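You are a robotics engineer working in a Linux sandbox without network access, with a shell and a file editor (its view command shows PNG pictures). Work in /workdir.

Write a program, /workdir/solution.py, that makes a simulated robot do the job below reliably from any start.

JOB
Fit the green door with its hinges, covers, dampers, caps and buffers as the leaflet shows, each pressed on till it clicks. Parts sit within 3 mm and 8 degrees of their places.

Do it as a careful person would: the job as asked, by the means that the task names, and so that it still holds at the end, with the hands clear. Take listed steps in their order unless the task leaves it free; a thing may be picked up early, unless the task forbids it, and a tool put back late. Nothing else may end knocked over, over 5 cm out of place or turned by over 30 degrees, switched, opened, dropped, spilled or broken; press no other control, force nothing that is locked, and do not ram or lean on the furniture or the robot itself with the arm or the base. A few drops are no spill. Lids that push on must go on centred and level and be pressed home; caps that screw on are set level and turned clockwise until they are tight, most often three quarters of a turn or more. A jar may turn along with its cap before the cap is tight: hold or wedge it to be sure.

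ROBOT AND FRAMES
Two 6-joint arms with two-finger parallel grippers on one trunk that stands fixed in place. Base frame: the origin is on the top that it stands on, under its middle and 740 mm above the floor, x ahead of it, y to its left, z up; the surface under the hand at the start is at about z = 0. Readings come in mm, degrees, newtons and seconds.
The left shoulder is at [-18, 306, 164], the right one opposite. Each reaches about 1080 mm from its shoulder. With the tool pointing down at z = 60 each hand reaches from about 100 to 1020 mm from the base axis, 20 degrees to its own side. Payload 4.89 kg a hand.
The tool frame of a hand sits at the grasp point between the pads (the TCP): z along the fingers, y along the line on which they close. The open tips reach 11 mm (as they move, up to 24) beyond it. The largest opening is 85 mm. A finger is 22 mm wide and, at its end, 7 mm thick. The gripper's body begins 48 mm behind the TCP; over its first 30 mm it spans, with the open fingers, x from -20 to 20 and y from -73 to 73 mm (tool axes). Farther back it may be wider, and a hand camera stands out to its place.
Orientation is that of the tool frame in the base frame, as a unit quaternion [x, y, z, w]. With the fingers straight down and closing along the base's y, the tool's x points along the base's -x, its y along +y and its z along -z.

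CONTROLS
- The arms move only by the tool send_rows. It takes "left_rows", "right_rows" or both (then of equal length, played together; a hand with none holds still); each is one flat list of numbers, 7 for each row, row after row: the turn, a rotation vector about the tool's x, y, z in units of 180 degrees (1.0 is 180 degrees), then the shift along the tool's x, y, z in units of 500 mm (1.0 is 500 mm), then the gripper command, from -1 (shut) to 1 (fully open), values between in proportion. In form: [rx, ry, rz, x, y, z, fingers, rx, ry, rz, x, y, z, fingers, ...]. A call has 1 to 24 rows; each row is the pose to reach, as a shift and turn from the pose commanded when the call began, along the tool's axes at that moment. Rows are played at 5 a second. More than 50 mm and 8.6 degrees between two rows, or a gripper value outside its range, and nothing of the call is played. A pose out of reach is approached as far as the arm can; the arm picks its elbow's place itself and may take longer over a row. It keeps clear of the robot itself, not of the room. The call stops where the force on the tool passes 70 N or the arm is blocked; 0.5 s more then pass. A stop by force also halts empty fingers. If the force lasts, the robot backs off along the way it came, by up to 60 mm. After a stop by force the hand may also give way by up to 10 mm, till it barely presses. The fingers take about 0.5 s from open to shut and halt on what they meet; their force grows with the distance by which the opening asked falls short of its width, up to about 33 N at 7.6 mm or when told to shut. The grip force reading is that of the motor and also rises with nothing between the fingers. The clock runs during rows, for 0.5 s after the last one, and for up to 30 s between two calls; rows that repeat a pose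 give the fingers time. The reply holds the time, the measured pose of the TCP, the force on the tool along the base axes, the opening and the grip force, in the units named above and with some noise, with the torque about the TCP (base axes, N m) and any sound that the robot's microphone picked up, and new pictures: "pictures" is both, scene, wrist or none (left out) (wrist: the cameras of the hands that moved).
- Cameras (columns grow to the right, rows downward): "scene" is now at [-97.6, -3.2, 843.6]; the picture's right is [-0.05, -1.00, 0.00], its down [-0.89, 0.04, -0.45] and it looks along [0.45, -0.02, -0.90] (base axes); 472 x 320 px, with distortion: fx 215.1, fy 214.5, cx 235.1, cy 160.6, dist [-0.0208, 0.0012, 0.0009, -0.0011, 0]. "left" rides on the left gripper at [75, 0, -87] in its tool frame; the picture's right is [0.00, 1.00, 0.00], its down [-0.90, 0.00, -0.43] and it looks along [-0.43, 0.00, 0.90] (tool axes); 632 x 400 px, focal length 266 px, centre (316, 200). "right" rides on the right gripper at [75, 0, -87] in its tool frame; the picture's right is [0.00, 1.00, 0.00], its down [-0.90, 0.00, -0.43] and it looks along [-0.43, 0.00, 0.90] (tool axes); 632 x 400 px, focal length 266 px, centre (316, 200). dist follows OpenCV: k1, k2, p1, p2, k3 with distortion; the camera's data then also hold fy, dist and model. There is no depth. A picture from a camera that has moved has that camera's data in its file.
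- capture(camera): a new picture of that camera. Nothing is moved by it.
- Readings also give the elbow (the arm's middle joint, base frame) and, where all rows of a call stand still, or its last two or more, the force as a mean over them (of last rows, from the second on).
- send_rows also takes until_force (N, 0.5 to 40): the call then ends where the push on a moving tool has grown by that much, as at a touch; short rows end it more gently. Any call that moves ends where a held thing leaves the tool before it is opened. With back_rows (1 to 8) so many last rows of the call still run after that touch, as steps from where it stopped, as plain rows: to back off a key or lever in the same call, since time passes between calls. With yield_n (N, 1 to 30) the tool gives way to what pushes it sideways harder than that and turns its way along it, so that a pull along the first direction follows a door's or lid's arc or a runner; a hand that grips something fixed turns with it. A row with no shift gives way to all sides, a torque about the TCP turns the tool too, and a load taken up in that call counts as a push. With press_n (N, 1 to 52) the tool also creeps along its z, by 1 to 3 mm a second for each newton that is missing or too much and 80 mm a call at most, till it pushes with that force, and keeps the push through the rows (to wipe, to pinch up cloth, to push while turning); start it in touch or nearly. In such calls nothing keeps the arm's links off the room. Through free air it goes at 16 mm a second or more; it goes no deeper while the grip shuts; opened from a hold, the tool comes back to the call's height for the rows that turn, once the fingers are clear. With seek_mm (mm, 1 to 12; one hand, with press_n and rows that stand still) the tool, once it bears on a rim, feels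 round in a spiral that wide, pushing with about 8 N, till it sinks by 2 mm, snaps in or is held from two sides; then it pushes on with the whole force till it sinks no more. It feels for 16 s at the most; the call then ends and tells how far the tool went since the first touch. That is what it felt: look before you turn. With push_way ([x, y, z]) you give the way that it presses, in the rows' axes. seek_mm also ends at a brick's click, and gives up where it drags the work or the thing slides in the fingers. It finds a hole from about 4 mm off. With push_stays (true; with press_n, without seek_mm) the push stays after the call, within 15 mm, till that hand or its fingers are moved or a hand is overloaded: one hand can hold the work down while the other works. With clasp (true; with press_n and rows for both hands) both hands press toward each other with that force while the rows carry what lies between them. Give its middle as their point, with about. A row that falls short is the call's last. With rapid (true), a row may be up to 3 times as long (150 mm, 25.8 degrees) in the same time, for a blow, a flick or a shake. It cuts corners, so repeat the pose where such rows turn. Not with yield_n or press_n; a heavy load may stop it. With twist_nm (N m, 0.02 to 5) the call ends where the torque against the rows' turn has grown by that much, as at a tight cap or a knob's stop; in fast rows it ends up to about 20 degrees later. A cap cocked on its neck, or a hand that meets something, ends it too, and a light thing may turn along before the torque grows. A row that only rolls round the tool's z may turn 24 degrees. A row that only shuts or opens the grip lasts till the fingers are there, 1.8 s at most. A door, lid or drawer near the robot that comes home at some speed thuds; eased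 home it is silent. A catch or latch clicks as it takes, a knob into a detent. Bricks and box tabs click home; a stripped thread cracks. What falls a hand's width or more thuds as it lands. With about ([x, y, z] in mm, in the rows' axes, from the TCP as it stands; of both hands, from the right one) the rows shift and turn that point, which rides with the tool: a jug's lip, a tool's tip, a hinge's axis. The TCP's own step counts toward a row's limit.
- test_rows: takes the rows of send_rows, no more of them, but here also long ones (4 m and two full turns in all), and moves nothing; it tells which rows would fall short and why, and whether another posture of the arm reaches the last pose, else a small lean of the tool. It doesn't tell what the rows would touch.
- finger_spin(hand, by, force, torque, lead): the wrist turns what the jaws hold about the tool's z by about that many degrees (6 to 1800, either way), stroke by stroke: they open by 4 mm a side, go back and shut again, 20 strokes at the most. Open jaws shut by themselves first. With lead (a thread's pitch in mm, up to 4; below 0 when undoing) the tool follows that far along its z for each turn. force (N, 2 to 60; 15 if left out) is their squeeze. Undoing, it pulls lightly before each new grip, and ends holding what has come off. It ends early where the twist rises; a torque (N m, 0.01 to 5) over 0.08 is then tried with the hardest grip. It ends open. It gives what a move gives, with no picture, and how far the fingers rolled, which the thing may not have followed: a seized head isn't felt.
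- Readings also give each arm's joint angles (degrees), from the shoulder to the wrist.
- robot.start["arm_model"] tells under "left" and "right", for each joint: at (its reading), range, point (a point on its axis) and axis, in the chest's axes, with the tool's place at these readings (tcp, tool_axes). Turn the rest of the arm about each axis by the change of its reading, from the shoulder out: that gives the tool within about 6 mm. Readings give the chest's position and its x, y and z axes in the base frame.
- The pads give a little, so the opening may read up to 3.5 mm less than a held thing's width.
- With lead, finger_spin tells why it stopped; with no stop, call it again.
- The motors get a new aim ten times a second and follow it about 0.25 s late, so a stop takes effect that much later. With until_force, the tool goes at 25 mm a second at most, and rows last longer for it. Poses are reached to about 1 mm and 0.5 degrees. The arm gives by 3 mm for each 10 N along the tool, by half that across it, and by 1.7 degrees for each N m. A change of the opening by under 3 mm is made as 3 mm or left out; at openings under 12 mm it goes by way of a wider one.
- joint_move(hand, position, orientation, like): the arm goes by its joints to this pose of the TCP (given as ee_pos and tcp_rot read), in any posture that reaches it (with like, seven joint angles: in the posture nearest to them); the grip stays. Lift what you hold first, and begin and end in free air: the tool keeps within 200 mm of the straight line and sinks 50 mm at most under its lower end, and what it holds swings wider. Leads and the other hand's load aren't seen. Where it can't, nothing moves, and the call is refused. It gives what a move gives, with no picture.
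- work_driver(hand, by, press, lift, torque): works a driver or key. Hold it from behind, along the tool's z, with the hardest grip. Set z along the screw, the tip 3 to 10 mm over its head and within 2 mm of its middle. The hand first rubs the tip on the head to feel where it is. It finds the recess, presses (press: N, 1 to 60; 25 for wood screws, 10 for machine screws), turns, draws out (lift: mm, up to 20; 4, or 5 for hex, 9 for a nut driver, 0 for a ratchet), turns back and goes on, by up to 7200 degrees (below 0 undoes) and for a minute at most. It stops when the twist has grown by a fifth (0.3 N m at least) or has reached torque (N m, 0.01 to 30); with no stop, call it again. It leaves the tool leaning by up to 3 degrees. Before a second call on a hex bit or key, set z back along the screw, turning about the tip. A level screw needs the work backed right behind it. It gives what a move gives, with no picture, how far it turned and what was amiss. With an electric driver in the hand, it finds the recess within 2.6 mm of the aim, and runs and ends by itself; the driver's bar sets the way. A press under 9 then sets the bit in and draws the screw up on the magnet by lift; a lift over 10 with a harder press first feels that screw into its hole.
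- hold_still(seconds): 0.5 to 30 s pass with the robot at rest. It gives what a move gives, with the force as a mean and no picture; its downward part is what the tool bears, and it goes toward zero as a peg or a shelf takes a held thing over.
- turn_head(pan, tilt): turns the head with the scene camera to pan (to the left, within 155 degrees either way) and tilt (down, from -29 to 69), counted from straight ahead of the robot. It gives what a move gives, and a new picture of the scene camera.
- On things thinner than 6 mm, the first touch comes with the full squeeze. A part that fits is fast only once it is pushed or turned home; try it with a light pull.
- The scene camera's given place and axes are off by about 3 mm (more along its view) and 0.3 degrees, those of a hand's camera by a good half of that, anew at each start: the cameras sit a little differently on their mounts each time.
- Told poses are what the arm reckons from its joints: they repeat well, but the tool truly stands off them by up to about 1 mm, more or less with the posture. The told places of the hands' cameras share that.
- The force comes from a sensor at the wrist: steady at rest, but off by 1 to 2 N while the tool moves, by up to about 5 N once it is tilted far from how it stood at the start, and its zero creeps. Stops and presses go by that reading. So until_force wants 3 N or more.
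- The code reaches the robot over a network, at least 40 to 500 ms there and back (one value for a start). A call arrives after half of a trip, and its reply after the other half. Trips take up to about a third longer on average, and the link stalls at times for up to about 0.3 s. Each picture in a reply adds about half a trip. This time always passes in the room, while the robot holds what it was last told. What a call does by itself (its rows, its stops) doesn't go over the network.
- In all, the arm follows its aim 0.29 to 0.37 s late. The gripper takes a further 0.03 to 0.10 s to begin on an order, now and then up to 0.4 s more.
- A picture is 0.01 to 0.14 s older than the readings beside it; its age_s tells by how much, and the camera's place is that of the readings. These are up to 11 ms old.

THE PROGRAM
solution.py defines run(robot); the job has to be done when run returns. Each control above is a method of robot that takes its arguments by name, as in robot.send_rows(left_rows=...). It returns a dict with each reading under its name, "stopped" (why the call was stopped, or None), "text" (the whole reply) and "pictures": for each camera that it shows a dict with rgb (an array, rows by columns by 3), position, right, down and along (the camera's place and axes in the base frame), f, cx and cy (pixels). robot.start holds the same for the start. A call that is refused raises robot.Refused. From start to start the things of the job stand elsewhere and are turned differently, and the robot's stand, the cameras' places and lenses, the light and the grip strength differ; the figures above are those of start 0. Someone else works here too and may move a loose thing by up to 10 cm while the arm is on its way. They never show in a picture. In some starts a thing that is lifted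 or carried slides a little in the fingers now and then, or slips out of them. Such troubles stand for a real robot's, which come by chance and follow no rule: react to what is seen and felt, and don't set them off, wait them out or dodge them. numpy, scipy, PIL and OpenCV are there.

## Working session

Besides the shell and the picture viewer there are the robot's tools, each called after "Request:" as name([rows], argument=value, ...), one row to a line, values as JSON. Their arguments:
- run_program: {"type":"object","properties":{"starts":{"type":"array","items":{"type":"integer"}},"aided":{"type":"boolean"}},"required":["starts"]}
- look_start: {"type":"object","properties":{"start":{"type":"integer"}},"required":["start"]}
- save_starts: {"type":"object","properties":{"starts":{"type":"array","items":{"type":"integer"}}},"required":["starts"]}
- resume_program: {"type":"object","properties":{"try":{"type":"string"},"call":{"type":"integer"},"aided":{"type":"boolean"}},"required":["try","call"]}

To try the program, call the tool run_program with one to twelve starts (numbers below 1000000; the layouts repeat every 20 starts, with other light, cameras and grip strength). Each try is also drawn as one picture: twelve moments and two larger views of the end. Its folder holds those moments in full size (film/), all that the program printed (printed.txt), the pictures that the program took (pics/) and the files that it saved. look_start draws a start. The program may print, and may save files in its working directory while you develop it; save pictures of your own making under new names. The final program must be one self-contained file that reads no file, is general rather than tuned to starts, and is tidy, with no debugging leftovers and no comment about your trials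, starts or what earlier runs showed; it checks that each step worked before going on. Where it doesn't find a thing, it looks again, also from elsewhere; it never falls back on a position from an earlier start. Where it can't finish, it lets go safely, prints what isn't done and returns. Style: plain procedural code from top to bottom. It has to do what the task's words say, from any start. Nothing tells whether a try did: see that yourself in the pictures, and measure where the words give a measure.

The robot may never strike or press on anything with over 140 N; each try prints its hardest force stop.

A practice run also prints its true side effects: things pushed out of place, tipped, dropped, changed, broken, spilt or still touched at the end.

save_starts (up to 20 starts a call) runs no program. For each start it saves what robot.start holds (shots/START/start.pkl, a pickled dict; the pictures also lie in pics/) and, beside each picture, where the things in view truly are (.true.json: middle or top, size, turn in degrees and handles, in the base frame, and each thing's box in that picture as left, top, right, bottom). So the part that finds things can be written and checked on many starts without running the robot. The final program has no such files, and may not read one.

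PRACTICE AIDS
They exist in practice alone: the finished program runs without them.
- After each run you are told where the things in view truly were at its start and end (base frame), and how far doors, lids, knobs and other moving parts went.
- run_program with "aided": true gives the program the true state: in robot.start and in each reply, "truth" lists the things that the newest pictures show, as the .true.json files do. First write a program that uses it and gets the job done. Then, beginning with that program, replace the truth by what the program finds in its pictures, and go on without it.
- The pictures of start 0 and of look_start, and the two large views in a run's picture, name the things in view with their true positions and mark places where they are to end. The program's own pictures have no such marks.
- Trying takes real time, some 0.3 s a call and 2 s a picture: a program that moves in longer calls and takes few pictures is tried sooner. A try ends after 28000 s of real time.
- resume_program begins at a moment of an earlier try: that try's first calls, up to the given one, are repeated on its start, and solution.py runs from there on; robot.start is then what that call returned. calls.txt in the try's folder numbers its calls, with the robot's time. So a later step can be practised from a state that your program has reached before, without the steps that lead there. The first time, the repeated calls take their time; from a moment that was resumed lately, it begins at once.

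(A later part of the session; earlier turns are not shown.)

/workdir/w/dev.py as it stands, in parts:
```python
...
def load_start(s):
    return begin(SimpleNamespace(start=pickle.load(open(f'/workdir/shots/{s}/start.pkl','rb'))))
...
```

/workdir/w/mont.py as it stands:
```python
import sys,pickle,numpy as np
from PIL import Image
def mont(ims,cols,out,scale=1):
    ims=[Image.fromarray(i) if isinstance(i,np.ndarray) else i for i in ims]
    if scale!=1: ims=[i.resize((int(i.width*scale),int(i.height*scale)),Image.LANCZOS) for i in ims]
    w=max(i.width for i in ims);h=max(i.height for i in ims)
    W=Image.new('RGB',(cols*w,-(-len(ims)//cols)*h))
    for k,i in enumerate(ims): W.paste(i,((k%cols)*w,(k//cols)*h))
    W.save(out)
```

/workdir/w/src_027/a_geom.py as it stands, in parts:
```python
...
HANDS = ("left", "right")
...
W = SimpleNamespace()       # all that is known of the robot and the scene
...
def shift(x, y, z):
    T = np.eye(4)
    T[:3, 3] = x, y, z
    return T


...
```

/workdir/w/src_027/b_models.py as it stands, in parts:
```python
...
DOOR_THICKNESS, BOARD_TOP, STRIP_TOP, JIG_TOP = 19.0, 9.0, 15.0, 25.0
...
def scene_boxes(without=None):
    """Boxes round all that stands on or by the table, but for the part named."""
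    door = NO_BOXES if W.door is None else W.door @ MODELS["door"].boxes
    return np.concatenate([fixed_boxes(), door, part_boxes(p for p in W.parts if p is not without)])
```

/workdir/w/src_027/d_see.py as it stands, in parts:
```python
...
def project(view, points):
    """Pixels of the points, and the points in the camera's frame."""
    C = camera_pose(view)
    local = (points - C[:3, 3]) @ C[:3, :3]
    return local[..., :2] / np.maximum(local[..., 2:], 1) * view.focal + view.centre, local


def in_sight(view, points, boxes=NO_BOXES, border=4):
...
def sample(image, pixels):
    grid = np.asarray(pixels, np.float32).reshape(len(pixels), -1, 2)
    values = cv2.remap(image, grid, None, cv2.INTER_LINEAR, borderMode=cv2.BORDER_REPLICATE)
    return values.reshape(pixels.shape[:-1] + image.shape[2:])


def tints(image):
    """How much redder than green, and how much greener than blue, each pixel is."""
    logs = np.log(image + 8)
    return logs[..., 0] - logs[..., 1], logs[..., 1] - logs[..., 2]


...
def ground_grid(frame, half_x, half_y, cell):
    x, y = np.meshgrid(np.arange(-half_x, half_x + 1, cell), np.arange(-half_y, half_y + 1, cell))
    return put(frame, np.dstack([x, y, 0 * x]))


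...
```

View /tmp/o.png

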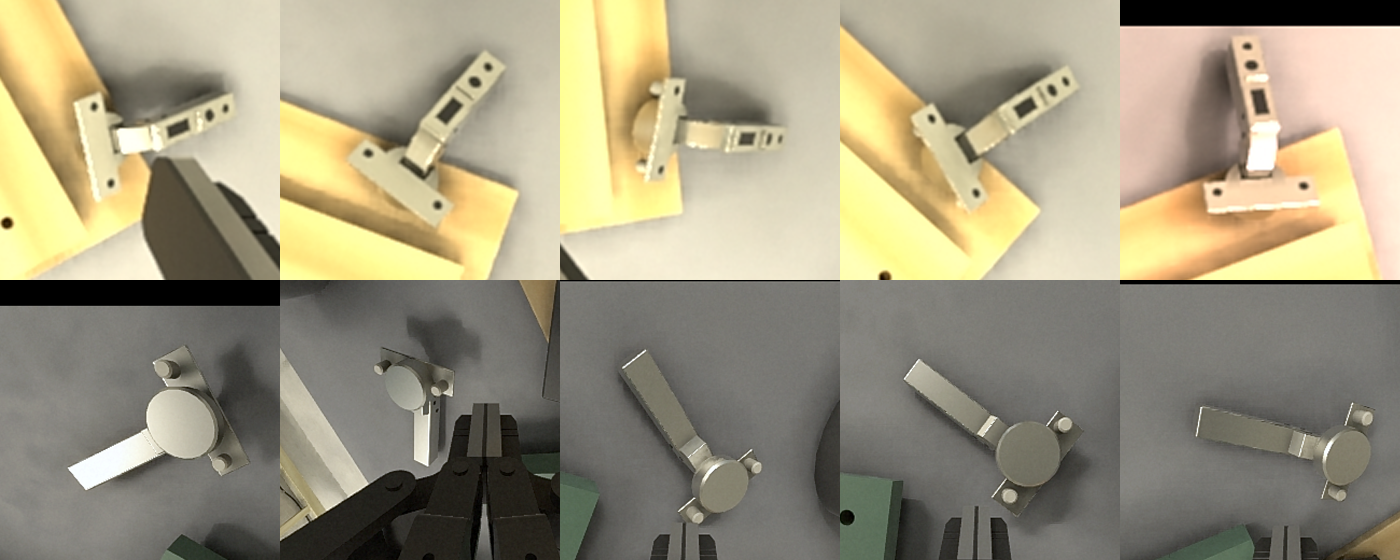

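```bash
cd /workdir && sed -n 1,56p src/d_see.py; sed -n 86,135p src/d_see.py; ls runs | grep -E "^02[1-7]" | wc -l; du -sh runs; df -h /workdir | tail -1
```

```text
# ---------------------------------------------------------------- pictures

def make_view(camera, picture):
    """A picture with its camera, and the parts of the robot that may stand in its way."""
    told = shift(*picture["position"])
    u, _, v = np.linalg.svd(np.array([picture["right"], picture["down"], picture["along"]]).T)
    told[:3, :3] = u @ v
    focal = np.array([picture["f"], picture.get("fy", picture["f"])])
    centre = np.array([picture["cx"], picture["cy"]]) - 0.5
    rgb = (picture["rgb"] * W.gains[camera]).round().clip(0, 255).astype(np.uint8)
    if picture.get("dist") is not None:
        lens = np.array([[focal[0], 0, centre[0]], [0, focal[1], centre[1]], [0, 0, 1]])
        rgb = cv2.undistort(rgb, lens, np.array(picture["dist"], float))
    boxes, balls = [HEAD_POST[:3]], []
    for hand in HANDS:
        boxes.append(tool_pose(hand) @ gripper_boxes(opening(hand))[:11 if hand == camera else None])
        middles, radii = standing_balls(hand)
        balls.append(np.c_[middles, radii][:np.sum(LINK_OF < (3 if hand == camera else 5))])
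    for hand in HANDS:
        if W.load[hand] is not None:
            boxes.append(tool_pose(hand) @ W.load[hand].in_hand @ MODELS[W.load[hand].kind].boxes)
    return SimpleNamespace(camera=camera, bare=np.concatenate(boxes[:3]), told=told, focal=focal, centre=centre,
                           rgb=rgb, image=cv2.GaussianBlur(rgb.astype(np.float32), (0, 0), 0.6),
                           boxes=np.concatenate(boxes), balls=np.concatenate(balls),
                           tool=tool_pose(camera) if camera in HANDS else None)


def take_view(camera):
    return make_view(camera, note(W.robot.capture(camera=camera))["pictures"][camera])


def camera_pose(view):
    return W.rise @ view.told @ W.mount[view.camera]


def project(view, points):
    """Pixels of the points, and the points in the camera's frame."""
    C = camera_pose(view)
    local = (points - C[:3, 3]) @ C[:3, :3]
    return local[..., :2] / np.maximum(local[..., 2:], 1) * view.focal + view.centre, local


def in_sight(view, points, boxes=NO_BOXES, border=4):
    pixels, local = project(view, points)
    size = np.array(view.rgb.shape[1::-1])
    seen = (local[:, Z] > 20) & (pixels > border).all(1) & (pixels < size - border).all(1)
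    eye = camera_pose(view)[:3, 3]
    seen[seen] = ~behind_boxes(points[seen], eye, np.concatenate([view.boxes, boxes]))
    rays, middles = points[seen] - eye, view.balls[:, :3] - eye
    length = norm(rays, axis=1)[:, None]
    along = rays @ middles.T / length
    nearest = along.clip(0, length)
    seen[seen] = ((middles ** 2).sum(1) - nearest * (2 * along - nearest) > view.balls[:, 3] ** 2).all(1)
    return seen



def green(image):
    red, yellow = tints(image)
    return above(-red, 0.1, 0.05) * above(yellow, 0.1, 0.08)


def ground_grid(frame, half_x, half_y, cell):
    x, y = np.meshgrid(np.arange(-half_x, half_x + 1, cell), np.arange(-half_y, half_y + 1, cell))
    return put(frame, np.dstack([x, y, 0 * x]))


def from_above(view, grid, image=None):
    """What a view shows at the points of a grid, and which of them it sees."""
    sparse = grid[::4, ::4]
    seen = in_sight(view, sparse.reshape(-1, 3)).reshape(sparse.shape[:2]).astype(np.uint8)
    seen = cv2.resize(cv2.erode(seen, np.ones((2, 2))), grid.shape[1::-1], interpolation=cv2.INTER_NEAREST)
    return sample(view.image if image is None else image, project(view, grid)[0]), seen


def find_rectangle(views, evidence, height, size, headings, cell=5):
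    """Where a rectangle of that size takes in the most evidence, and what share of it is seen filled."""
    area = shift(380, 0, height)
    grid = ground_grid(area, 450, 750, cell)
    total, weights = 0, 0.05
    for view in views:
        image, seen = from_above(view, grid)
        weight = seen * (1.0 if view.camera in HANDS else 0.3)
        total, weights = total + weight * evidence(image), weights + weight
    votes = (total / weights).astype(np.float32)
    best = (-np.inf, None)
    for degrees in headings:
        kernel = np.zeros((size[0] // cell + 25,) * 2, np.float32)
        outline = put(turn(Z, degrees), CUBE * (size[0] / 2, size[1] / 2, 0))[:, :2] / cell + len(kernel) // 2
        cv2.fillConvexPoly(kernel, cv2.convexHull(np.round(outline * 16).astype(np.int32)), 1, shift=4)
        scores = cv2.filter2D(votes, -1, kernel / kernel.sum(), borderType=cv2.BORDER_CONSTANT)
        if scores.max() > best[0]:
            best = scores.max(), shift(*grid[scores > scores.max() - 0.002].mean(0)) @ turn(Z, degrees)
    return best[1], best[0]


def rough_board(views):
    """The board, which lies across in front of the robot."""
    pose, share = find_rectangle(views, lambda image: 2 * wood(image) + 1.1 * green(image) - 1,
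                                 BOARD_TOP, (800, 300), np.arange(-96, -83, 2))
    return shift(0, 0, -BOARD_TOP) @ pose if share > 0.04 else None


def rough_door(views):
    """The door, up to half a turn."""
    pose, share = find_rectangle(views, lambda image: 2 * green(image) - 1,
70
8.3G	runs
/dev/vda        252G  9.7G   72G  12% /
```

```bash
cd /workdir && cat > w/stat_col.py <<'E'
exec(open('/workdir/w/dev.py').read())
rows=[]
for r in sorted(glob.glob('/workdir/runs/02[1-7]_start*')):
    if not os.path.exists(r+'/dev.pkl'): continue
    d=pickle.load(open(r+'/dev.pkl','rb'))
    if not hasattr(W,'camera'): load_start(0)
    vs=[SimpleNamespace(**x) for x in d['views'][:20]]
    if len(vs)<20: continue
    st=pickle.loads(vs[19].state); vars(W).update(st); W.daring=0
    for hand in HANDS:
        tb=[];bd=[];dr=[]
        for v in vs[:12]:
            if v.camera!=hand: continue
            raw=cv2.imdecode(v.png,1).astype(np.float32)
            g0=pickle.loads(v.state)['gains'][hand]
            v.image=cv2.GaussianBlur(raw,(0,0),0.6)
            for grid,out in ((ground_grid(W.board@shift(0,0,1),500,300,10),tb),(ground_grid(W.board@shift(0,0,BOARD_TOP+1),390,140,10),bd),(ground_grid(W.door@shift(0,0,1),170,85,10),dr)):
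                grid=grid.reshape(-1,3); p=grid[in_sight(v,grid,scene_boxes())]
                if len(p): out.append(sample(v.image,project(v,p)[0])/g0)
        t,b,dd=(np.concatenate(x) if x else np.zeros((1,3)) for x in (tb,bd,dr))
        rows.append((os.path.basename(r),hand[0],np.median(t,0),np.median(b,0),np.median(dd,0),np.median(tints(t),1),np.median(tints(b),1),(b.max(1)>250).mean(),g0,st['gains'][hand]))
pickle.dump(rows,open('/tmp/rows.pkl','wb'))
rows.sort(key=lambda r:r[2][1])
for r in rows[:6]+rows[-12:]: print(r[0],r[1],*[np.round(x,0 if i<3 else 2) for i,x in enumerate(r[2:])])
ok=[r for r in rows if r[7]<0.05]
T=np.array([r[5] for r in ok]);B=np.array([r[6] for r in ok])
print(len(rows),len(ok),'table',T.mean(0),T.std(0),T.min(0),T.max(0),'board',B.mean(0),B.std(0),'diff',(B-T).mean(0),(B-T).std(0))
E
python3 w/stat_col.py
```

```text
Traceback (most recent call last):
  File "/workdir/w/stat_col.py", line 18, in <module>
    grid=grid.reshape(-1,3); p=grid[in_sight(v,grid,scene_boxes())]
                                    ~~~~~~~~^^^^^^^^^^^^^^^^^^^^^^
  File "/workdir/src/d_see.py", line 45, in in_sight
    size = np.array(view.rgb.shape[1::-1])
                    ^^^^^^^^
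AttributeError: 'types.SimpleNamespace' object has no attribute 'rgb'
```

```bash
cd /workdir; ls; cat w/stat_col.py; cat w/dev.py; wc -l src/*
```

```text
build.sh
pics
resume.sh
runs
shots
solution.py
src
start0
w
exec(open('/workdir/w/dev.py').read())
rows=[]
for r in sorted(glob.glob('/workdir/runs/02[1-7]_start*')):
    if not os.path.exists(r+'/dev.pkl'): continue
    d=pickle.load(open(r+'/dev.pkl','rb'))
    if not hasattr(W,'camera'): load_start(0)
    vs=[SimpleNamespace(**x) for x in d['views'][:20]]
    if len(vs)<20: continue
    st=pickle.loads(vs[19].state); vars(W).update(st); W.daring=0
    for hand in HANDS:
        tb=[];bd=[];dr=[]
        for v in vs[:12]:
            if v.camera!=hand: continue
            raw=cv2.imdecode(v.png,1).astype(np.float32)
            g0=pickle.loads(v.state)['gains'][hand]
            v.image=cv2.GaussianBlur(raw,(0,0),0.6)
            for grid,out in ((ground_grid(W.board@shift(0,0,1),500,300,10),tb),(ground_grid(W.board@shift(0,0,BOARD_TOP+1),390,140,10),bd),(ground_grid(W.door@shift(0,0,1),170,85,10),dr)):
                grid=grid.reshape(-1,3); p=grid[in_sight(v,grid,scene_boxes())]
                if len(p): out.append(sample(v.image,project(v,p)[0])/g0)
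        t,b,dd=(np.concatenate(x) if x else np.zeros((1,3)) for x in (tb,bd,dr))
        rows.append((os.path.basename(r),hand[0],np.median(t,0),np.median(b,0),np.median(dd,0),np.median(tints(t),1),np.median(tints(b),1),(b.max(1)>250).mean(),g0,st['gains'][hand]))
pickle.dump(rows,open('/tmp/rows.pkl','wb'))
rows.sort(key=lambda r:r[2][1])
for r in rows[:6]+rows[-12:]: print(r[0],r[1],*[np.round(x,0 if i<3 else 2) for i,x in enumerate(r[2:])])
ok=[r for r in rows if r[7]<0.05]
T=np.array([r[5] for r in ok]);B=np.array([r[6] for r in ok])
print(len(rows),len(ok),'table',T.mean(0),T.std(0),T.min(0),T.max(0),'board',B.mean(0),B.std(0),'diff',(B-T).mean(0),(B-T).std(0))
import sys,pickle,json,time,glob,os
sys.path.insert(0,'/workdir/w')
SRC=sorted(glob.glob('/workdir/src/[a-z]_*.py'))
for f in SRC: exec(compile(open(f).read(),f,'exec'))
from mont import mont
np.set_printoptions(precision=2,suppress=True,linewidth=170)
def truth(s):
    out={}
    for f in glob.glob(f'/workdir/shots/{s%20}/pics/*.true.json'):
        for o in json.load(open(f))['things']: out[(o['name'],tuple(o['centre']))]=o
    return list(out.values())
def load_start(s):
    return begin(SimpleNamespace(start=pickle.load(open(f'/workdir/shots/{s}/start.pkl','rb'))))
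def load_run(name):
    d=pickle.load(open(f'/workdir/runs/{name}/dev.pkl','rb'))
    s=int(name.split('start')[1])
    if not hasattr(W,'camera'): load_start(s%20)
    for k,v in d['state'].items(): setattr(W,k,v)
    views=[]
    for i,x in enumerate(d['views']):
        v=SimpleNamespace(**x); v.rgb=cv2.imdecode(x['png'],1); v.image=cv2.GaussianBlur(v.rgb.astype(np.float32),(0,0),0.6); v.number=i; views.append(v)
    return views,d['log']
def draw(kind,T,view,size=260,r=None,boxes=NO_BOXES,gamma=0.7,dots=True):
    m=MODELS[kind]; e=edges_seen(m,T,view,boxes)
    uv=project(view,put(T,m.points))[0]
    c=(uv.min(0)+uv.max(0))/2; r=r or (uv.max(0)-uv.min(0)).max()/2+10; sc=size/(2*r)
    A=np.array([[sc,0,size/2-c[0]*sc],[0,sc,size/2-c[1]*sc]])
    im=cv2.warpAffine(view.rgb,A,(size,size),flags=cv2.INTER_CUBIC)
    im=(255*(im/255.)**gamma).astype(np.uint8)
    if dots and len(e[0]):
        for p in project(view,put(T,e[1]))[0]@A[:,:2].T+A[:,2]: cv2.circle(im,(int(round(p[0])),int(round(p[1]))),1,(255,0,255),-1)
    return im
def at_view(v):
    _at(v)
    for p in W.parts: p.bumps=getattr(p,"bumps",0); p.moves=getattr(p,"moves",0); p.rechecked=getattr(p,"rechecked",False); p.clicked_at=getattr(p,"clicked_at",None)
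def _at(v):
    vars(W).update(pickle.loads(v.state)); W.daring=getattr(W,"daring",0); W.resting={h:resting_balls(h) for h in HANDS} if W.board is not None else None
def draw2(kind,T,view,size=310,boxes=NO_BOXES,gamma=0.6):
    m=MODELS[kind]; e=edges_seen(m,T,view,boxes)
    uv=project(view,put(T,m.points))[0]
    c=(uv.min(0)+uv.max(0))/2; r=(uv.max(0)-uv.min(0)).max()/2+10; sc=size/(2*r)
    A=np.array([[sc,0,size/2-c[0]*sc],[0,sc,size/2-c[1]*sc]])
    im=(255*(cv2.warpAffine(view.rgb,A,(size,size),flags=cv2.INTER_CUBIC)/255.)**gamma).astype(np.uint8)
    if len(e[0]):
        off,clear,_,_=edge_offsets(m,T,view,e,1.5); g=clear*np.exp(-0.5*(off/0.7)**2)
        for p,x in zip(project(view,put(T,e[1]))[0]@A[:,:2].T+A[:,2],g): cv2.circle(im,(int(round(p[0])),int(round(p[1]))),1,(0,0,255) if x>0.6 else (255,255,0) if x>0.3 else (255,0,0),-1)
    return im
def sheet(ims,cols=5):
    ims=ims+[np.zeros_like(ims[0])]*(-len(ims)%cols)
    cv2.imwrite('/tmp/o.png',np.vstack([np.hstack(ims[i:i+cols]) for i in range(0,len(ims),cols)])[...,::-1])
def inhand(v,check=True):
    at_view(v); p=W.load[v.camera]
    if check: check_hand(v.camera,v)
    return draw2(p.kind,v.tool@p.in_hand,SimpleNamespace(**{**vars(v),'boxes':v.bare}))
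def inspected(views,n,kind):
    at_view(views[n]); v=views[n]
    p=min((p for p in W.parts if p.kind==kind and p.pose is not None and p.seat is None),key=lambda p:norm(project(v,p.pose[:3,3])[0]-v.centre))
    globals()['look_round']=lambda *a: views[n-1:n+1]
    inspect(p); return [draw2(kind,p.pose,x,boxes=blinds(p)) for x in views[n-1:n+1]]
   154 src/a_geom.py
   185 src/b_models.py
   344 src/c_arm.py
   255 src/d_see.py
   228 src/d_tparts.py
   379 src/e_look.py
   497 src/f_plan.py
   258 src/g_act.py
   216 src/z_run.py
  2516 total
```

```bash
cd /workdir; cat src/d_see.py src/d_tparts.py
```

```text
# ---------------------------------------------------------------- pictures

def make_view(camera, picture):
    """A picture with its camera, and the parts of the robot that may stand in its way."""
    told = shift(*picture["position"])
    u, _, v = np.linalg.svd(np.array([picture["right"], picture["down"], picture["along"]]).T)
    told[:3, :3] = u @ v
    focal = np.array([picture["f"], picture.get("fy", picture["f"])])
    centre = np.array([picture["cx"], picture["cy"]]) - 0.5
    rgb = (picture["rgb"] * W.gains[camera]).round().clip(0, 255).astype(np.uint8)
    if picture.get("dist") is not None:
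        lens = np.array([[focal[0], 0, centre[0]], [0, focal[1], centre[1]], [0, 0, 1]])
        rgb = cv2.undistort(rgb, lens, np.array(picture["dist"], float))
    boxes, balls = [HEAD_POST[:3]], []
    for hand in HANDS:
        boxes.append(tool_pose(hand) @ gripper_boxes(opening(hand))[:11 if hand == camera else None])
        middles, radii = standing_balls(hand)
        balls.append(np.c_[middles, radii][:np.sum(LINK_OF < (3 if hand == camera else 5))])
    for hand in HANDS:
        if W.load[hand] is not None:
            boxes.append(tool_pose(hand) @ W.load[hand].in_hand @ MODELS[W.load[hand].kind].boxes)
    return SimpleNamespace(camera=camera, bare=np.concatenate(boxes[:3]), told=told, focal=focal, centre=centre,
                           rgb=rgb, image=cv2.GaussianBlur(rgb.astype(np.float32), (0, 0), 0.6),
                           boxes=np.concatenate(boxes), balls=np.concatenate(balls),
                           tool=tool_pose(camera) if camera in HANDS else None)


def take_view(camera):
    return make_view(camera, note(W.robot.capture(camera=camera))["pictures"][camera])


def camera_pose(view):
    return W.rise @ view.told @ W.mount[view.camera]


def project(view, points):
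    """Pixels of the points, and the points in the camera's frame."""
    C = camera_pose(view)
    local = (points - C[:3, 3]) @ C[:3, :3]
    return local[..., :2] / np.maximum(local[..., 2:], 1) * view.focal + view.centre, local


def in_sight(view, points, boxes=NO_BOXES, border=4):
    pixels, local = project(view, points)
    size = np.array(view.rgb.shape[1::-1])
    seen = (local[:, Z] > 20) & (pixels > border).all(1) & (pixels < size - border).all(1)
    eye = camera_pose(view)[:3, 3]
    seen[seen] = ~behind_boxes(points[seen], eye, np.concatenate([view.boxes, boxes]))
    rays, middles = points[seen] - eye, view.balls[:, :3] - eye
    length = norm(rays, axis=1)[:, None]
    along = rays @ middles.T / length
    nearest = along.clip(0, length)
    seen[seen] = ((middles ** 2).sum(1) - nearest * (2 * along - nearest) > view.balls[:, 3] ** 2).all(1)
    return seen


def sample(image, pixels):
    grid = np.asarray(pixels, np.float32).reshape(len(pixels), -1, 2)
    values = cv2.remap(image, grid, None, cv2.INTER_LINEAR, borderMode=cv2.BORDER_REPLICATE)
    return values.reshape(pixels.shape[:-1] + image.shape[2:])


def tints(image):
    """How much redder than green, and how much greener than blue, each pixel is."""
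    logs = np.log(image + 8)
    return logs[..., 0] - logs[..., 1], logs[..., 1] - logs[..., 2]


def white_balance(rgb):
    """The gains that take the colour cast out of a camera, by the greys that fill most of its picture."""
    found = np.reshape(tints(cv2.GaussianBlur(rgb.astype(np.float32), (0, 0), 1.5)), (2, -1)).T
    usual = grey = np.array([0.03, 0.115])
    for radius in 0.25, 0.18, 0.12, 0.1:
        grey = np.median(found[norm(found - grey, axis=1) < radius], 0)
    return np.exp([usual[0] - grey[0], 0, grey[1] - usual[1]])


def above(value, limit, width):
    return np.clip((value - limit) / width + 0.5, 0, 1)


def wood(image):
    red, yellow = tints(image)
    return above(red, 0.07, 0.05) * above(yellow, 0.27, 0.1)


def green(image):
    red, yellow = tints(image)
    return above(-red, 0.1, 0.05) * above(yellow, 0.1, 0.08)


def ground_grid(frame, half_x, half_y, cell):
    x, y = np.meshgrid(np.arange(-half_x, half_x + 1, cell), np.arange(-half_y, half_y + 1, cell))
    return put(frame, np.dstack([x, y, 0 * x]))


def from_above(view, grid, image=None):
    """What a view shows at the points of a grid, and which of them it sees."""
    sparse = grid[::4, ::4]
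    seen = in_sight(view, sparse.reshape(-1, 3)).reshape(sparse.shape[:2]).astype(np.uint8)
    seen = cv2.resize(cv2.erode(seen, np.ones((2, 2))), grid.shape[1::-1], interpolation=cv2.INTER_NEAREST)
    return sample(view.image if image is None else image, project(view, grid)[0]), seen


def find_rectangle(views, evidence, height, size, headings, cell=5):
    """Where a rectangle of that size takes in the most evidence, and what share of it is seen filled."""
    area = shift(380, 0, height)
    grid = ground_grid(area, 450, 750, cell)
    total, weights = 0, 0.05
    for view in views:
        image, seen = from_above(view, grid)
        weight = seen * (1.0 if view.camera in HANDS else 0.3)
        total, weights = total + weight * evidence(image), weights + weight
    votes = (total / weights).astype(np.float32)
    best = (-np.inf, None)
    for degrees in headings:
        kernel = np.zeros((size[0] // cell + 25,) * 2, np.float32)
        outline = put(turn(Z, degrees), CUBE * (size[0] / 2, size[1] / 2, 0))[:, :2] / cell + len(kernel) // 2
        cv2.fillConvexPoly(kernel, cv2.convexHull(np.round(outline * 16).astype(np.int32)), 1, shift=4)
        scores = cv2.filter2D(votes, -1, kernel / kernel.sum(), borderType=cv2.BORDER_CONSTANT)
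        if scores.max() > best[0]:
            best = scores.max(), shift(*grid[scores > scores.max() - 0.002].mean(0)) @ turn(Z, degrees)
    return best[1], best[0]


def rough_board(views):
    """The board, which lies across in front of the robot."""
    pose, share = find_rectangle(views, lambda image: 2 * wood(image) + 1.1 * green(image) - 1,
                                 BOARD_TOP, (800, 300), np.arange(-96, -83, 2))
    return shift(0, 0, -BOARD_TOP) @ pose if share > 0.04 else None


def rough_door(views):
    """The door, up to half a turn."""
    pose, share = find_rectangle(views, lambda image: 2 * green(image) - 1,
                                 STRIP_TOP + DOOR_THICKNESS, (360, 190), range(0, 180, 2))
    return pose if share > 0.1 else None


# ---------------------------------------------------------------- fitting shapes to pictures

def edges_seen(model, pose, view, boxes=NO_BOXES, quick=False):
    """The model's edge points that a view sees, as (index, point in the model, whether on the outline).

    With `quick`, only every third point is taken, and only the shape itself hides any.
    """
    eye = put(inv(pose), camera_pose(view)[:3, 3])
    rays = eye - model.at
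    front1, front2 = (rays * model.n1).sum(1) > 0, (rays * model.n2).sum(1) > 0
    k = np.flatnonzero(np.where(model.style == SMOOTH, front1 != front2, front1 | front2))[::3 if quick else 1]
    out, outline = (model.n1 + model.n2)[k], (front1 != front2)[k]
    seen = np.ones(len(k), bool)
    for s in model.solids if len(model.solids) > 1 else ():
        a, b = (model.at[k] + 0.05 * out) @ s.planes[:, :3].T + s.planes[:, 3], s.planes @ (*eye, 1)
        cut = a / (a - b + 1e-12)
        seen &= np.where(a > b, cut, 0).max(1) >= np.where(a <= b, cut, 1).min(1).clip(None, 1)
    if quick:
        return k[seen], model.at[k][seen], outline[seen]
    across = np.cross(model.along[k], rays[k])
    across *= np.sign((across * out).sum(1))[:, None]
    points = model.at[k] + model.rounding[k] * (unit(np.where(outline[:, None], across, out)) - out)
    seen[seen] = in_sight(view, put(pose, points[seen] + 0.8 * out[seen]), boxes)
    return k[seen], points[seen], outline[seen]


def edge_lines(model, pose, view, edges):
    """Where the edge points fall in the picture, and the way along the edge and across it, out of a spot."""
    k, points, _ = edges
    pixels, local = project(view, put(pose, points))
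    along = unit(project(view, put(pose, points + 0.1 * model.along[k]))[0] - pixels)
    return pixels, along, along[:, ::-1] * (-1, 1), local


def edge_offsets(model, pose, view, edges, reach):
    """How far off each edge is in the picture, how clear it is, and how it moves with its point.

    On the outline a change of tint is preferred, which a shadow does not make.
    """
    k, _, outline = edges
    pixels, along, across, local = edge_lines(model, pose, view, edges)
    steps = np.arange(-reach - 2, reach + 2.1, 0.5)
    lines = pixels[:, None] + steps[:, None] * across[:, None]
    profile = sum(sample(view.image, lines + side * along[:, None]) for side in (-1, 0, 1)) / 3
    change, level, steps = profile[:, 3:-1] - profile[:, 1:-3], profile[:, 2:-2].mean(2), steps[3:-3]
    grey = change.mean(2)
    strength = np.sqrt(grey ** 2 + 3 * ((change - grey[..., None]) ** 2).sum(2))
    strength = np.where(model.style[k, None] == SPOT, np.maximum(grey, 0), strength)
    contrast = (strength / (level + 20))[:, 1:-1]
    trust = 0.07 + outline[:, None] * np.hypot(*(tint[:, 6:] - tint[:, :-6] for tint in tints(profile))).clip(0.03, 0.2)
    trust /= trust.max(1, keepdims=True)
    peaks = (strength[:, 1:-1] >= strength[:, :-2]) & (strength[:, 1:-1] > strength[:, 2:])
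    merit = peaks * trust * np.minimum(contrast, 0.25) * np.exp(-0.5 * (steps / (0.6 * reach)) ** 2)
    i, j = np.arange(len(pixels)), merit.argmax(1)
    a, b, c = strength[i, j], strength[i, j + 1], strength[i, j + 2]
    offset = steps[j] + 0.5 * np.clip(0.5 * (a - c) / (a - 2 * b + c - 1e-6), -0.5, 0.5)
    clear = np.clip((contrast[i, j] - 0.015) / 0.08, 0, 1) * np.sqrt(trust[i, j]) * (merit.max(1) > 0)
    slope = np.c_[across, -(across * local[:, :2]).sum(1) / local[:, Z]] * view.focal[0] / local[:, 2:]
    return offset, clear, slope, local


def nudge(step):
    """The small move for a step of a fit: a shift, and a turn as the way of a point 20 mm out."""
    return shift(*step[:3]) @ spin(np.degrees(step[3:] / 20))


FINE = (3, 2.5, 2, 1.5, 1.5)
COARSE = (6, 5, 4, 3) + FINE


def fit(model, pose, views, reaches=COARSE, boxes=NO_BOXES, hold=None, axes=None, calibrate=False):
    """Move a shape till its edges lie on those of the pictures.

    `hold` is (pose, stiffness): springs that draw the shape's six freedoms to that pose, along its own axes or
    those of the pose `axes`.
    With `calibrate` the hand cameras are shifted on their mounts too. Gives the pose and a score of 0 to 1.
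    """
    size, centre = 18 if calibrate else 6, shift(*model.middle)
    for count, reach in enumerate(reaches):
        if count % 3 == 0:
            seen = [(view, edges_seen(model, pose, view, boxes)) for view in views]
            seen = [(view, edges) for view, edges in seen if len(edges[0]) > 8]
        if not seen:
            return pose, 0.0
        slopes, offsets, clears, ranks = [], [], [], []
        for view, edges in seen:
            offset, clear, slope, local = edge_offsets(model, pose, view, edges, reach)
            own = slope @ camera_pose(view)[:3, :3].T @ pose[:3, :3]
            rows = np.zeros((len(offset), size))
            rows[:, :6] = np.c_[own, np.cross(edges[1] - model.middle, own) / 20]
            if calibrate:
                first = 6 + 6 * HANDS.index(view.camera)
                rows[:, first:first + 6] = -np.c_[slope, np.cross(local, slope) / 20]
            slopes.append(rows)
            offsets.append(offset)
            clears.append(clear)
            ranks.append(np.where(edges[2], 1, np.array([0.5, 0.5, 2, 1])[model.style[edges[0]].astype(int)]))
        slope, offset, clear, rank = (np.concatenate(a) for a in (slopes, offsets, clears, ranks))
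        springs, slack = np.diag(np.r_[np.zeros(6), np.tile(np.repeat((0.3, 150), 3), 2)][:size]), np.zeros(size)
        if hold is not None:
            away = inv(pose @ centre) @ hold[0] @ centre
            ways = np.kron(np.eye(2), np.eye(3) if axes is None else pose[:3, :3].T @ axes[:3, :3])
            springs[:6, :6] = (ways * hold[1]) @ ways.T
            slack[:6] = np.r_[away[:3, 3], 20 * np.radians(rotation_vector(away))]
        for first, hand in zip(range(6, size, 6), HANDS):
            slack[first:first + 6] = -np.r_[W.mount[hand][:3, 3], 20 * np.radians(rotation_vector(W.mount[hand]))]
        step = np.zeros(size)
        for _ in range(4):
            weight = clear * rank / (1 + ((offset - slope @ step) / (0.25 * reach)) ** 2)
            step = np.linalg.solve((slope.T * weight) @ slope + springs + 0.3 * np.eye(size),
                                   slope.T @ (weight * offset) + springs @ slack)
        pose = pose @ centre @ nudge(step[:6]) @ inv(centre)
        for first, hand in zip(range(6, size, 6), HANDS):
            W.mount[hand] = W.mount[hand] @ nudge(step[first:first + 6])
    match = clear * np.exp(-0.5 * ((offset - slope @ step) / 0.7) ** 2)
    return pose, float((rank * match).sum() / (rank.sum() + 10))
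# ---------------------------------------------------------------- finding the parts

KINDS = ("hinge", "cover", "damper", "cap", "buffer")
TILTS = [turn(X, 0), turn(X, 20), turn(X, -20), turn(Y, 20), turn(Y, -20)]

# For each kind: the point that stands out in a picture, how far the true one may be from it,
# the headings to try, and the ways in which it may lie, the usual ones first.
SEARCH = {
    "hinge": ((45, 0, 20), (33, 9, 9), range(0, 360, 9),
              [turn(Y, a) @ turn(X, b) for a in (0, 16, 30) for b in (-36, -18, 0, 18, 36)],
              [turn(Y, a) @ turn(X, b) for a in (0, 18) for b in (-100, -65, 65, 100, 160, 180, 200)]),
    "cover": ((0, 0, 3), (6, 24, 6), range(0, 180, 10), TILTS, [turn(X, 180), turn(Y, 90), turn(Y, 45)]),
    "damper": ((0, 0, 3), (6, 6, 9), range(0, 360, 15),
               TILTS + [turn(X, 90), turn(X, -90), turn(Y, 90)], [turn(X, 180)]),
    "cap": ((0, 0, 3), (9, 9, 9), range(0, 360, 15), TILTS, [turn(X, 180), turn(X, 90), turn(Y, 90)]),
    "buffer": ((0, 0, 3), (6, 6, 6), range(0, 360, 20), [turn(Y, 93), turn(Y, 60)], [turn(X, 180), turn(X, 0)]),
}


def neutral(image):
    red, yellow = tints(image)
    return above(0.13, np.abs(red - 0.02), 0.06) * above(0.3, np.abs(yellow), 0.1)


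def colour_map(kind, image, scale):
    """How much each pixel looks like a part of that kind, in a picture of `scale` pixels to the mm."""
    def around(operation, channel, size):
        size = 2 * round(size * scale / 2) + 1
        return cv2.morphologyEx(channel, operation, np.ones((size, size), np.uint8))

    red, yellow = tints(image)
    if kind == "damper":
        return above(-red, 0.15, 0.1) * above(-yellow, 0.12, 0.1)
    if kind == "buffer":
        return above(red, 0.4, 0.12)
    if kind == "cover":
        ratio = (image[..., 0] + 5) / (around(cv2.MORPH_CLOSE, image[..., 0], 40) + 5)
        return neutral(image) * above(0.7, ratio, 0.25)
    if kind == "cap":
        size = 2 * round(28 * scale) + 1
        lines = (np.ones((1, size)), np.ones((size, 1)), np.eye(size * 3 // 4 | 1), np.eye(size * 3 // 4 | 1)[::-1])
        ground = np.max([cv2.morphologyEx(image[..., 2], cv2.MORPH_OPEN, k.astype(np.uint8)) for k in lines], 0)
        ratio = (image[..., 2] + 5) / (ground + 5)
        return neutral(image) * above(ratio, 1.25, 0.3)
    filled = around(cv2.MORPH_CLOSE, image, 11)
    return neutral(filled) * neutral(image) * above(0.7, (image[..., 1] + 5) / (filled[..., 1] + 5), 0.3)


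def find_seeds(kind, views, frame, half_x, half_y, count):
    """The points in an area where the views agree best on the colour of that kind."""
    maps = []
    for view in views:
        scale = view.focal[0] / max(camera_pose(view)[Z, 3], 120)
        blur = {"hinge": 6, "cover": 6, "buffer": 2.5}.get(kind, 4.5) * scale
        maps.append(cv2.GaussianBlur(colour_map(kind, view.image, scale).astype(np.float32), (0, 0), blur))
    grids = np.array([ground_grid(shift(0, 0, z) @ frame, half_x, half_y, 3) for z in range(6, 62, 9)])
    votes, seen_from = [], [None] * len(views)
    for grid in grids[np.argsort(np.abs(grids[:, 0, 0, Z] - 25))]:
        total, weights = 0, 0.1
        for k, (view, image) in enumerate(zip(views, maps)):
            if seen_from[k] is None:
                rays = unit(camera_pose(view)[:3, 3] - grid)
                seen_from[k] = from_above(view, grid, image)[1] * rays[..., Z] ** 4
            if seen_from[k].any():
                total, weights = total + seen_from[k] * sample(image, project(view, grid)[0]), weights + seen_from[k]
        votes.append(total / weights * np.ones(grid.shape[:2]))
    points = grids[np.argsort(np.abs(grids[:, 0, 0, Z] - 25))].reshape(-1, 3)
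    votes = np.ravel(votes)
    points, votes = points[votes > 0.04], votes[votes > 0.04]
    votes[point_gaps(points, np.concatenate([W.board @ SURROUNDINGS[1:], HEAD_POST[:2]])).min(1) < 12] = 0
    votes[behind_boxes(points, put(W.board, (0, 0, 400)), W.board @ SURROUNDINGS[1:])] = 0
    votes[norm(np.abs(points[:, :2]) - SHOULDER[:2], axis=1) < 95] = 0
    if kind == "cover":
        on_strip = point_gaps(points * (1, 1, 0) + 12 * UP, W.board @ MODELS["board"].boxes[1:3]).min(1) < 12
        over_door = (np.abs(put(inv(W.door), points)[:, :2]) < (172, 87)).all(1)
        votes[on_strip & ~over_door] *= 0.3
    seeds = []
    while len(seeds) < count and votes.max(initial=0) > 0:
        seeds.append(points[votes.argmax()])
        votes[norm(points[:, :2] - seeds[-1][:2], axis=1) < (34 if kind == "cover" else 26)] = 0
    return seeds


def best_views(views, point, count):
    """The nearest views that see a point, from sides that differ."""
    def cost(view):
        ray = camera_pose(view)[:3, 3] - point
        return norm(ray) * (1.6 - 0.6 * unit(ray)[Z]) + sum(
            max(0, 20 - angle(ray, camera_pose(other)[:3, 3] - point)) * 6 for other in chosen)

    left, chosen = [view for view in views if in_sight(view, point[None], border=12)[0]], []
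    while left and len(chosen) < count:
        chosen.append(left.pop(int(np.argmin([cost(view) for view in left]))))
    return chosen


def cut_out(view, point, radius, scale):
    """The part of a view round a point, at `scale` pixels to the mm."""
    pixel, local = project(view, point)
    zoom, size = scale * local[Z] / view.focal[0], round(2 * radius * scale * 1.3)
    image = cv2.GaussianBlur(view.image, (0, 0), 0.4 / zoom) if zoom < 0.8 else view.image
    warp = np.c_[np.eye(2) * zoom, size / 2 - zoom * pixel]
    return SimpleNamespace(**{**vars(view), "focal": view.focal * zoom, "centre": warp @ (*view.centre, 1),
                              "image": cv2.warpAffine(image, warp, (size, size), borderMode=cv2.BORDER_REPLICATE)})


def edge_maps(image):
    """For eight ways across an edge, how clear such an edge is at or next to each pixel."""
    dx, dy = (cv2.Sobel(image, cv2.CV_32F, *order, scale=1 / 8) for order in ((1, 0), (0, 1)))
    level, maps = image.mean(2) + 20, []
    for a in np.arange(8) * np.pi / 8:
        across, along = (norm(c * dx + s * dy, axis=2) for c, s in ((np.cos(a), np.sin(a)), (-np.sin(a), np.cos(a))))
        clear = np.clip((across - 0.8 * along) / level / 0.14, 0, 1).astype(np.float32)
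        maps.append(cv2.GaussianBlur(cv2.dilate(clear, np.ones((3, 3))), (0, 0), 0.8))
    return np.array(maps)


def body_map(kind, patch):
    return cv2.dilate(colour_map(kind, patch.image, 0.8).astype(np.float32), np.ones((3, 3)))


def body_points(kind):
    """Points of a part that show its colour; of a hinge, its dark marks."""
    if kind == "hinge":
        return np.array([dot[:3] for dot in HINGE_DOTS] + [(29, 0, 22), (39, 0, 22)], float)
    return put(MODELS[kind].boxes[0], CUBE * 0.6)


def colour_share(kind, pose, views, boxes):
    shares = []
    for view in views:
        patch = cut_out(view, put(pose, MODELS[kind].middle), MODELS[kind].radius + 35, 0.8)
        points = put(pose, body_points(kind))
        points = points[in_sight(view, points, boxes)]
        if len(points):
            shares += list(sample(body_map(kind, patch), project(patch, points)[0]))
    return float(np.mean(shares)) if shares else 0.0


def rough_poses(kind, seed, views, attitudes, count):
    """The poses round a seed point that match the edges and the colours best."""
    model, (anchor, spread, headings, *_) = MODELS[kind], SEARCH[kind]
    moves = np.array(list(itertools.product(*(np.arange(-s, s + 1.0, 3) for s in spread))))
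    poses = [shift(*seed) @ turn(Z, a) @ attitude @ shift(*-np.array(anchor))
             for attitude in attitudes for a in headings]
    scores = np.zeros((len(poses), len(moves)))
    for view in views:
        patch = cut_out(view, seed, 1.4 * model.radius + 35, 0.8)
        maps = np.concatenate([edge_maps(patch.image), body_map(kind, patch)[None]])
        size, origin = maps.shape[1], project(patch, seed)[0]
        for k, pose in enumerate(poses):
            edges = edges_seen(model, pose, view, quick=True)
            if len(edges[0]) < 5:
                continue
            pixels, _, across, _ = edge_lines(model, pose, patch, edges)
            body = project(patch, put(pose, body_points(kind)))[0]
            layers = np.r_[np.round(np.arctan2(across[:, 1], across[:, 0]) * 8 / np.pi) % 8, np.full(len(body), 8)]
            weights = np.where(edges[2], 1, 0.5) + 1.5 * (model.style[edges[0]] == SPOT)
            weights = np.r_[weights / weights.sum(), np.full(len(body), 0.4 / len(body))]
            index = (layers * size ** 2 + np.concatenate([pixels, body]).round() @ (1, size)).astype(int)
            steps = ((project(patch, seed + moves @ pose[:3, :3].T)[0] - origin).round() @ (1, size)).astype(int)
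            scores[k] += maps.take(steps[:, None] + index, mode="clip") @ weights
    found = []
    for k in np.argsort(-scores.max(1)):
        pose = poses[k] @ shift(*moves[scores[k].argmax()])
        if all(differs(kind, pose, other) > 9 for other in found):
            found.append(pose)
        if len(found) == count:
            break
    return found


def twins(kind):
    """The turns that leave a part looking and fitting the same."""
    return [turn(Z, a) for a in range(0, 360, {"cover": 180, "cap": 180, "buffer": 15}.get(kind, 360))]


def differs(kind, A, B):
    """The farthest that a corner of a part's shape lies apart at two poses."""
    points = MODELS[kind].points
    return min(norm(put(A @ twin, points) - put(B, points), axis=1).max() for twin in twins(kind))


def ground_boxes():
    return np.concatenate([W.board @ SURROUNDINGS[:1], W.board @ BOARD_BOXES, W.door @ MODELS["door"].boxes])


def blinds(part=None):
    """What may hide a part or bear it, apart from the robot, the table and the board."""
    return np.concatenate([ground_boxes()[2:], part_boxes(p for p in W.parts if p is not part)])


def ends_shown(pose, views, boxes):
    """How well the views show the short edges of a cover, which a mere dark strip does not have."""
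    model, matches = MODELS["cover"], [0.5] * 4
    for view in views:
        edges = edges_seen(model, pose, view, boxes)
        ends = np.abs(model.along[edges[0], X]) > 0.7
        if ends.any():
            offset, clear, _, _ = edge_offsets(model, pose, view, [each[ends] for each in edges], 1.5)
            matches += list(clear * np.exp(-0.5 * (offset / 0.7) ** 2))
    return np.mean(matches)


def merit(kind, pose, score, views, part=None):
    """How far a fit is to be believed: by its edges, its colour, and by how it rests on the ground."""
    if kind == "cover":
        score *= np.interp(ends_shown(pose, views, blinds(part)), (0.2, 0.45), (0.55, 1))
    holes = [W.board @ bore for bore in JIG_BORES] + [W.door @ hole for hole in CUPS + BUFFER_HOLES]
    gap = point_gaps(put(pose, MODELS[kind].at), np.concatenate([ground_boxes()[:2], blinds(part)])).min()
    if any(norm((inv(hole) @ pose)[:3, 3]) < 12 for hole in holes):
        gap = max(gap, 0)
    elif kind == "cover":
        score *= np.interp(point_gaps(pose[:3, 3], ground_boxes()).min(), (-1.5, 0.5), (0.3, 1))
    return (score * (0.35 + 0.65 * min(1, 1.3 * colour_share(kind, pose, views, blinds(part))))
            * np.interp(gap, (-12, -3, 4, 25), (0.5, 1, 1, 0.5)))


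def locate(kind, seed, views, part=None):
    """The best pose for a part of that kind near a point, and its merit."""
    views, best = best_views(views, seed, 4), (None, 0.0)
    for attitudes, favour in zip(SEARCH[kind][3:], (1, 0.92)):
        for pose in rough_poses(kind, seed, views[:3], attitudes, 5) if views else ():
            pose, score = fit(MODELS[kind], pose, views, (4, 4, 3, 3, 2, 2, 1.5, 1.5), blinds(part))
            value = merit(kind, pose, score, views, part) * favour
            if value > best[1]:
                best = pose, value
    return best
```

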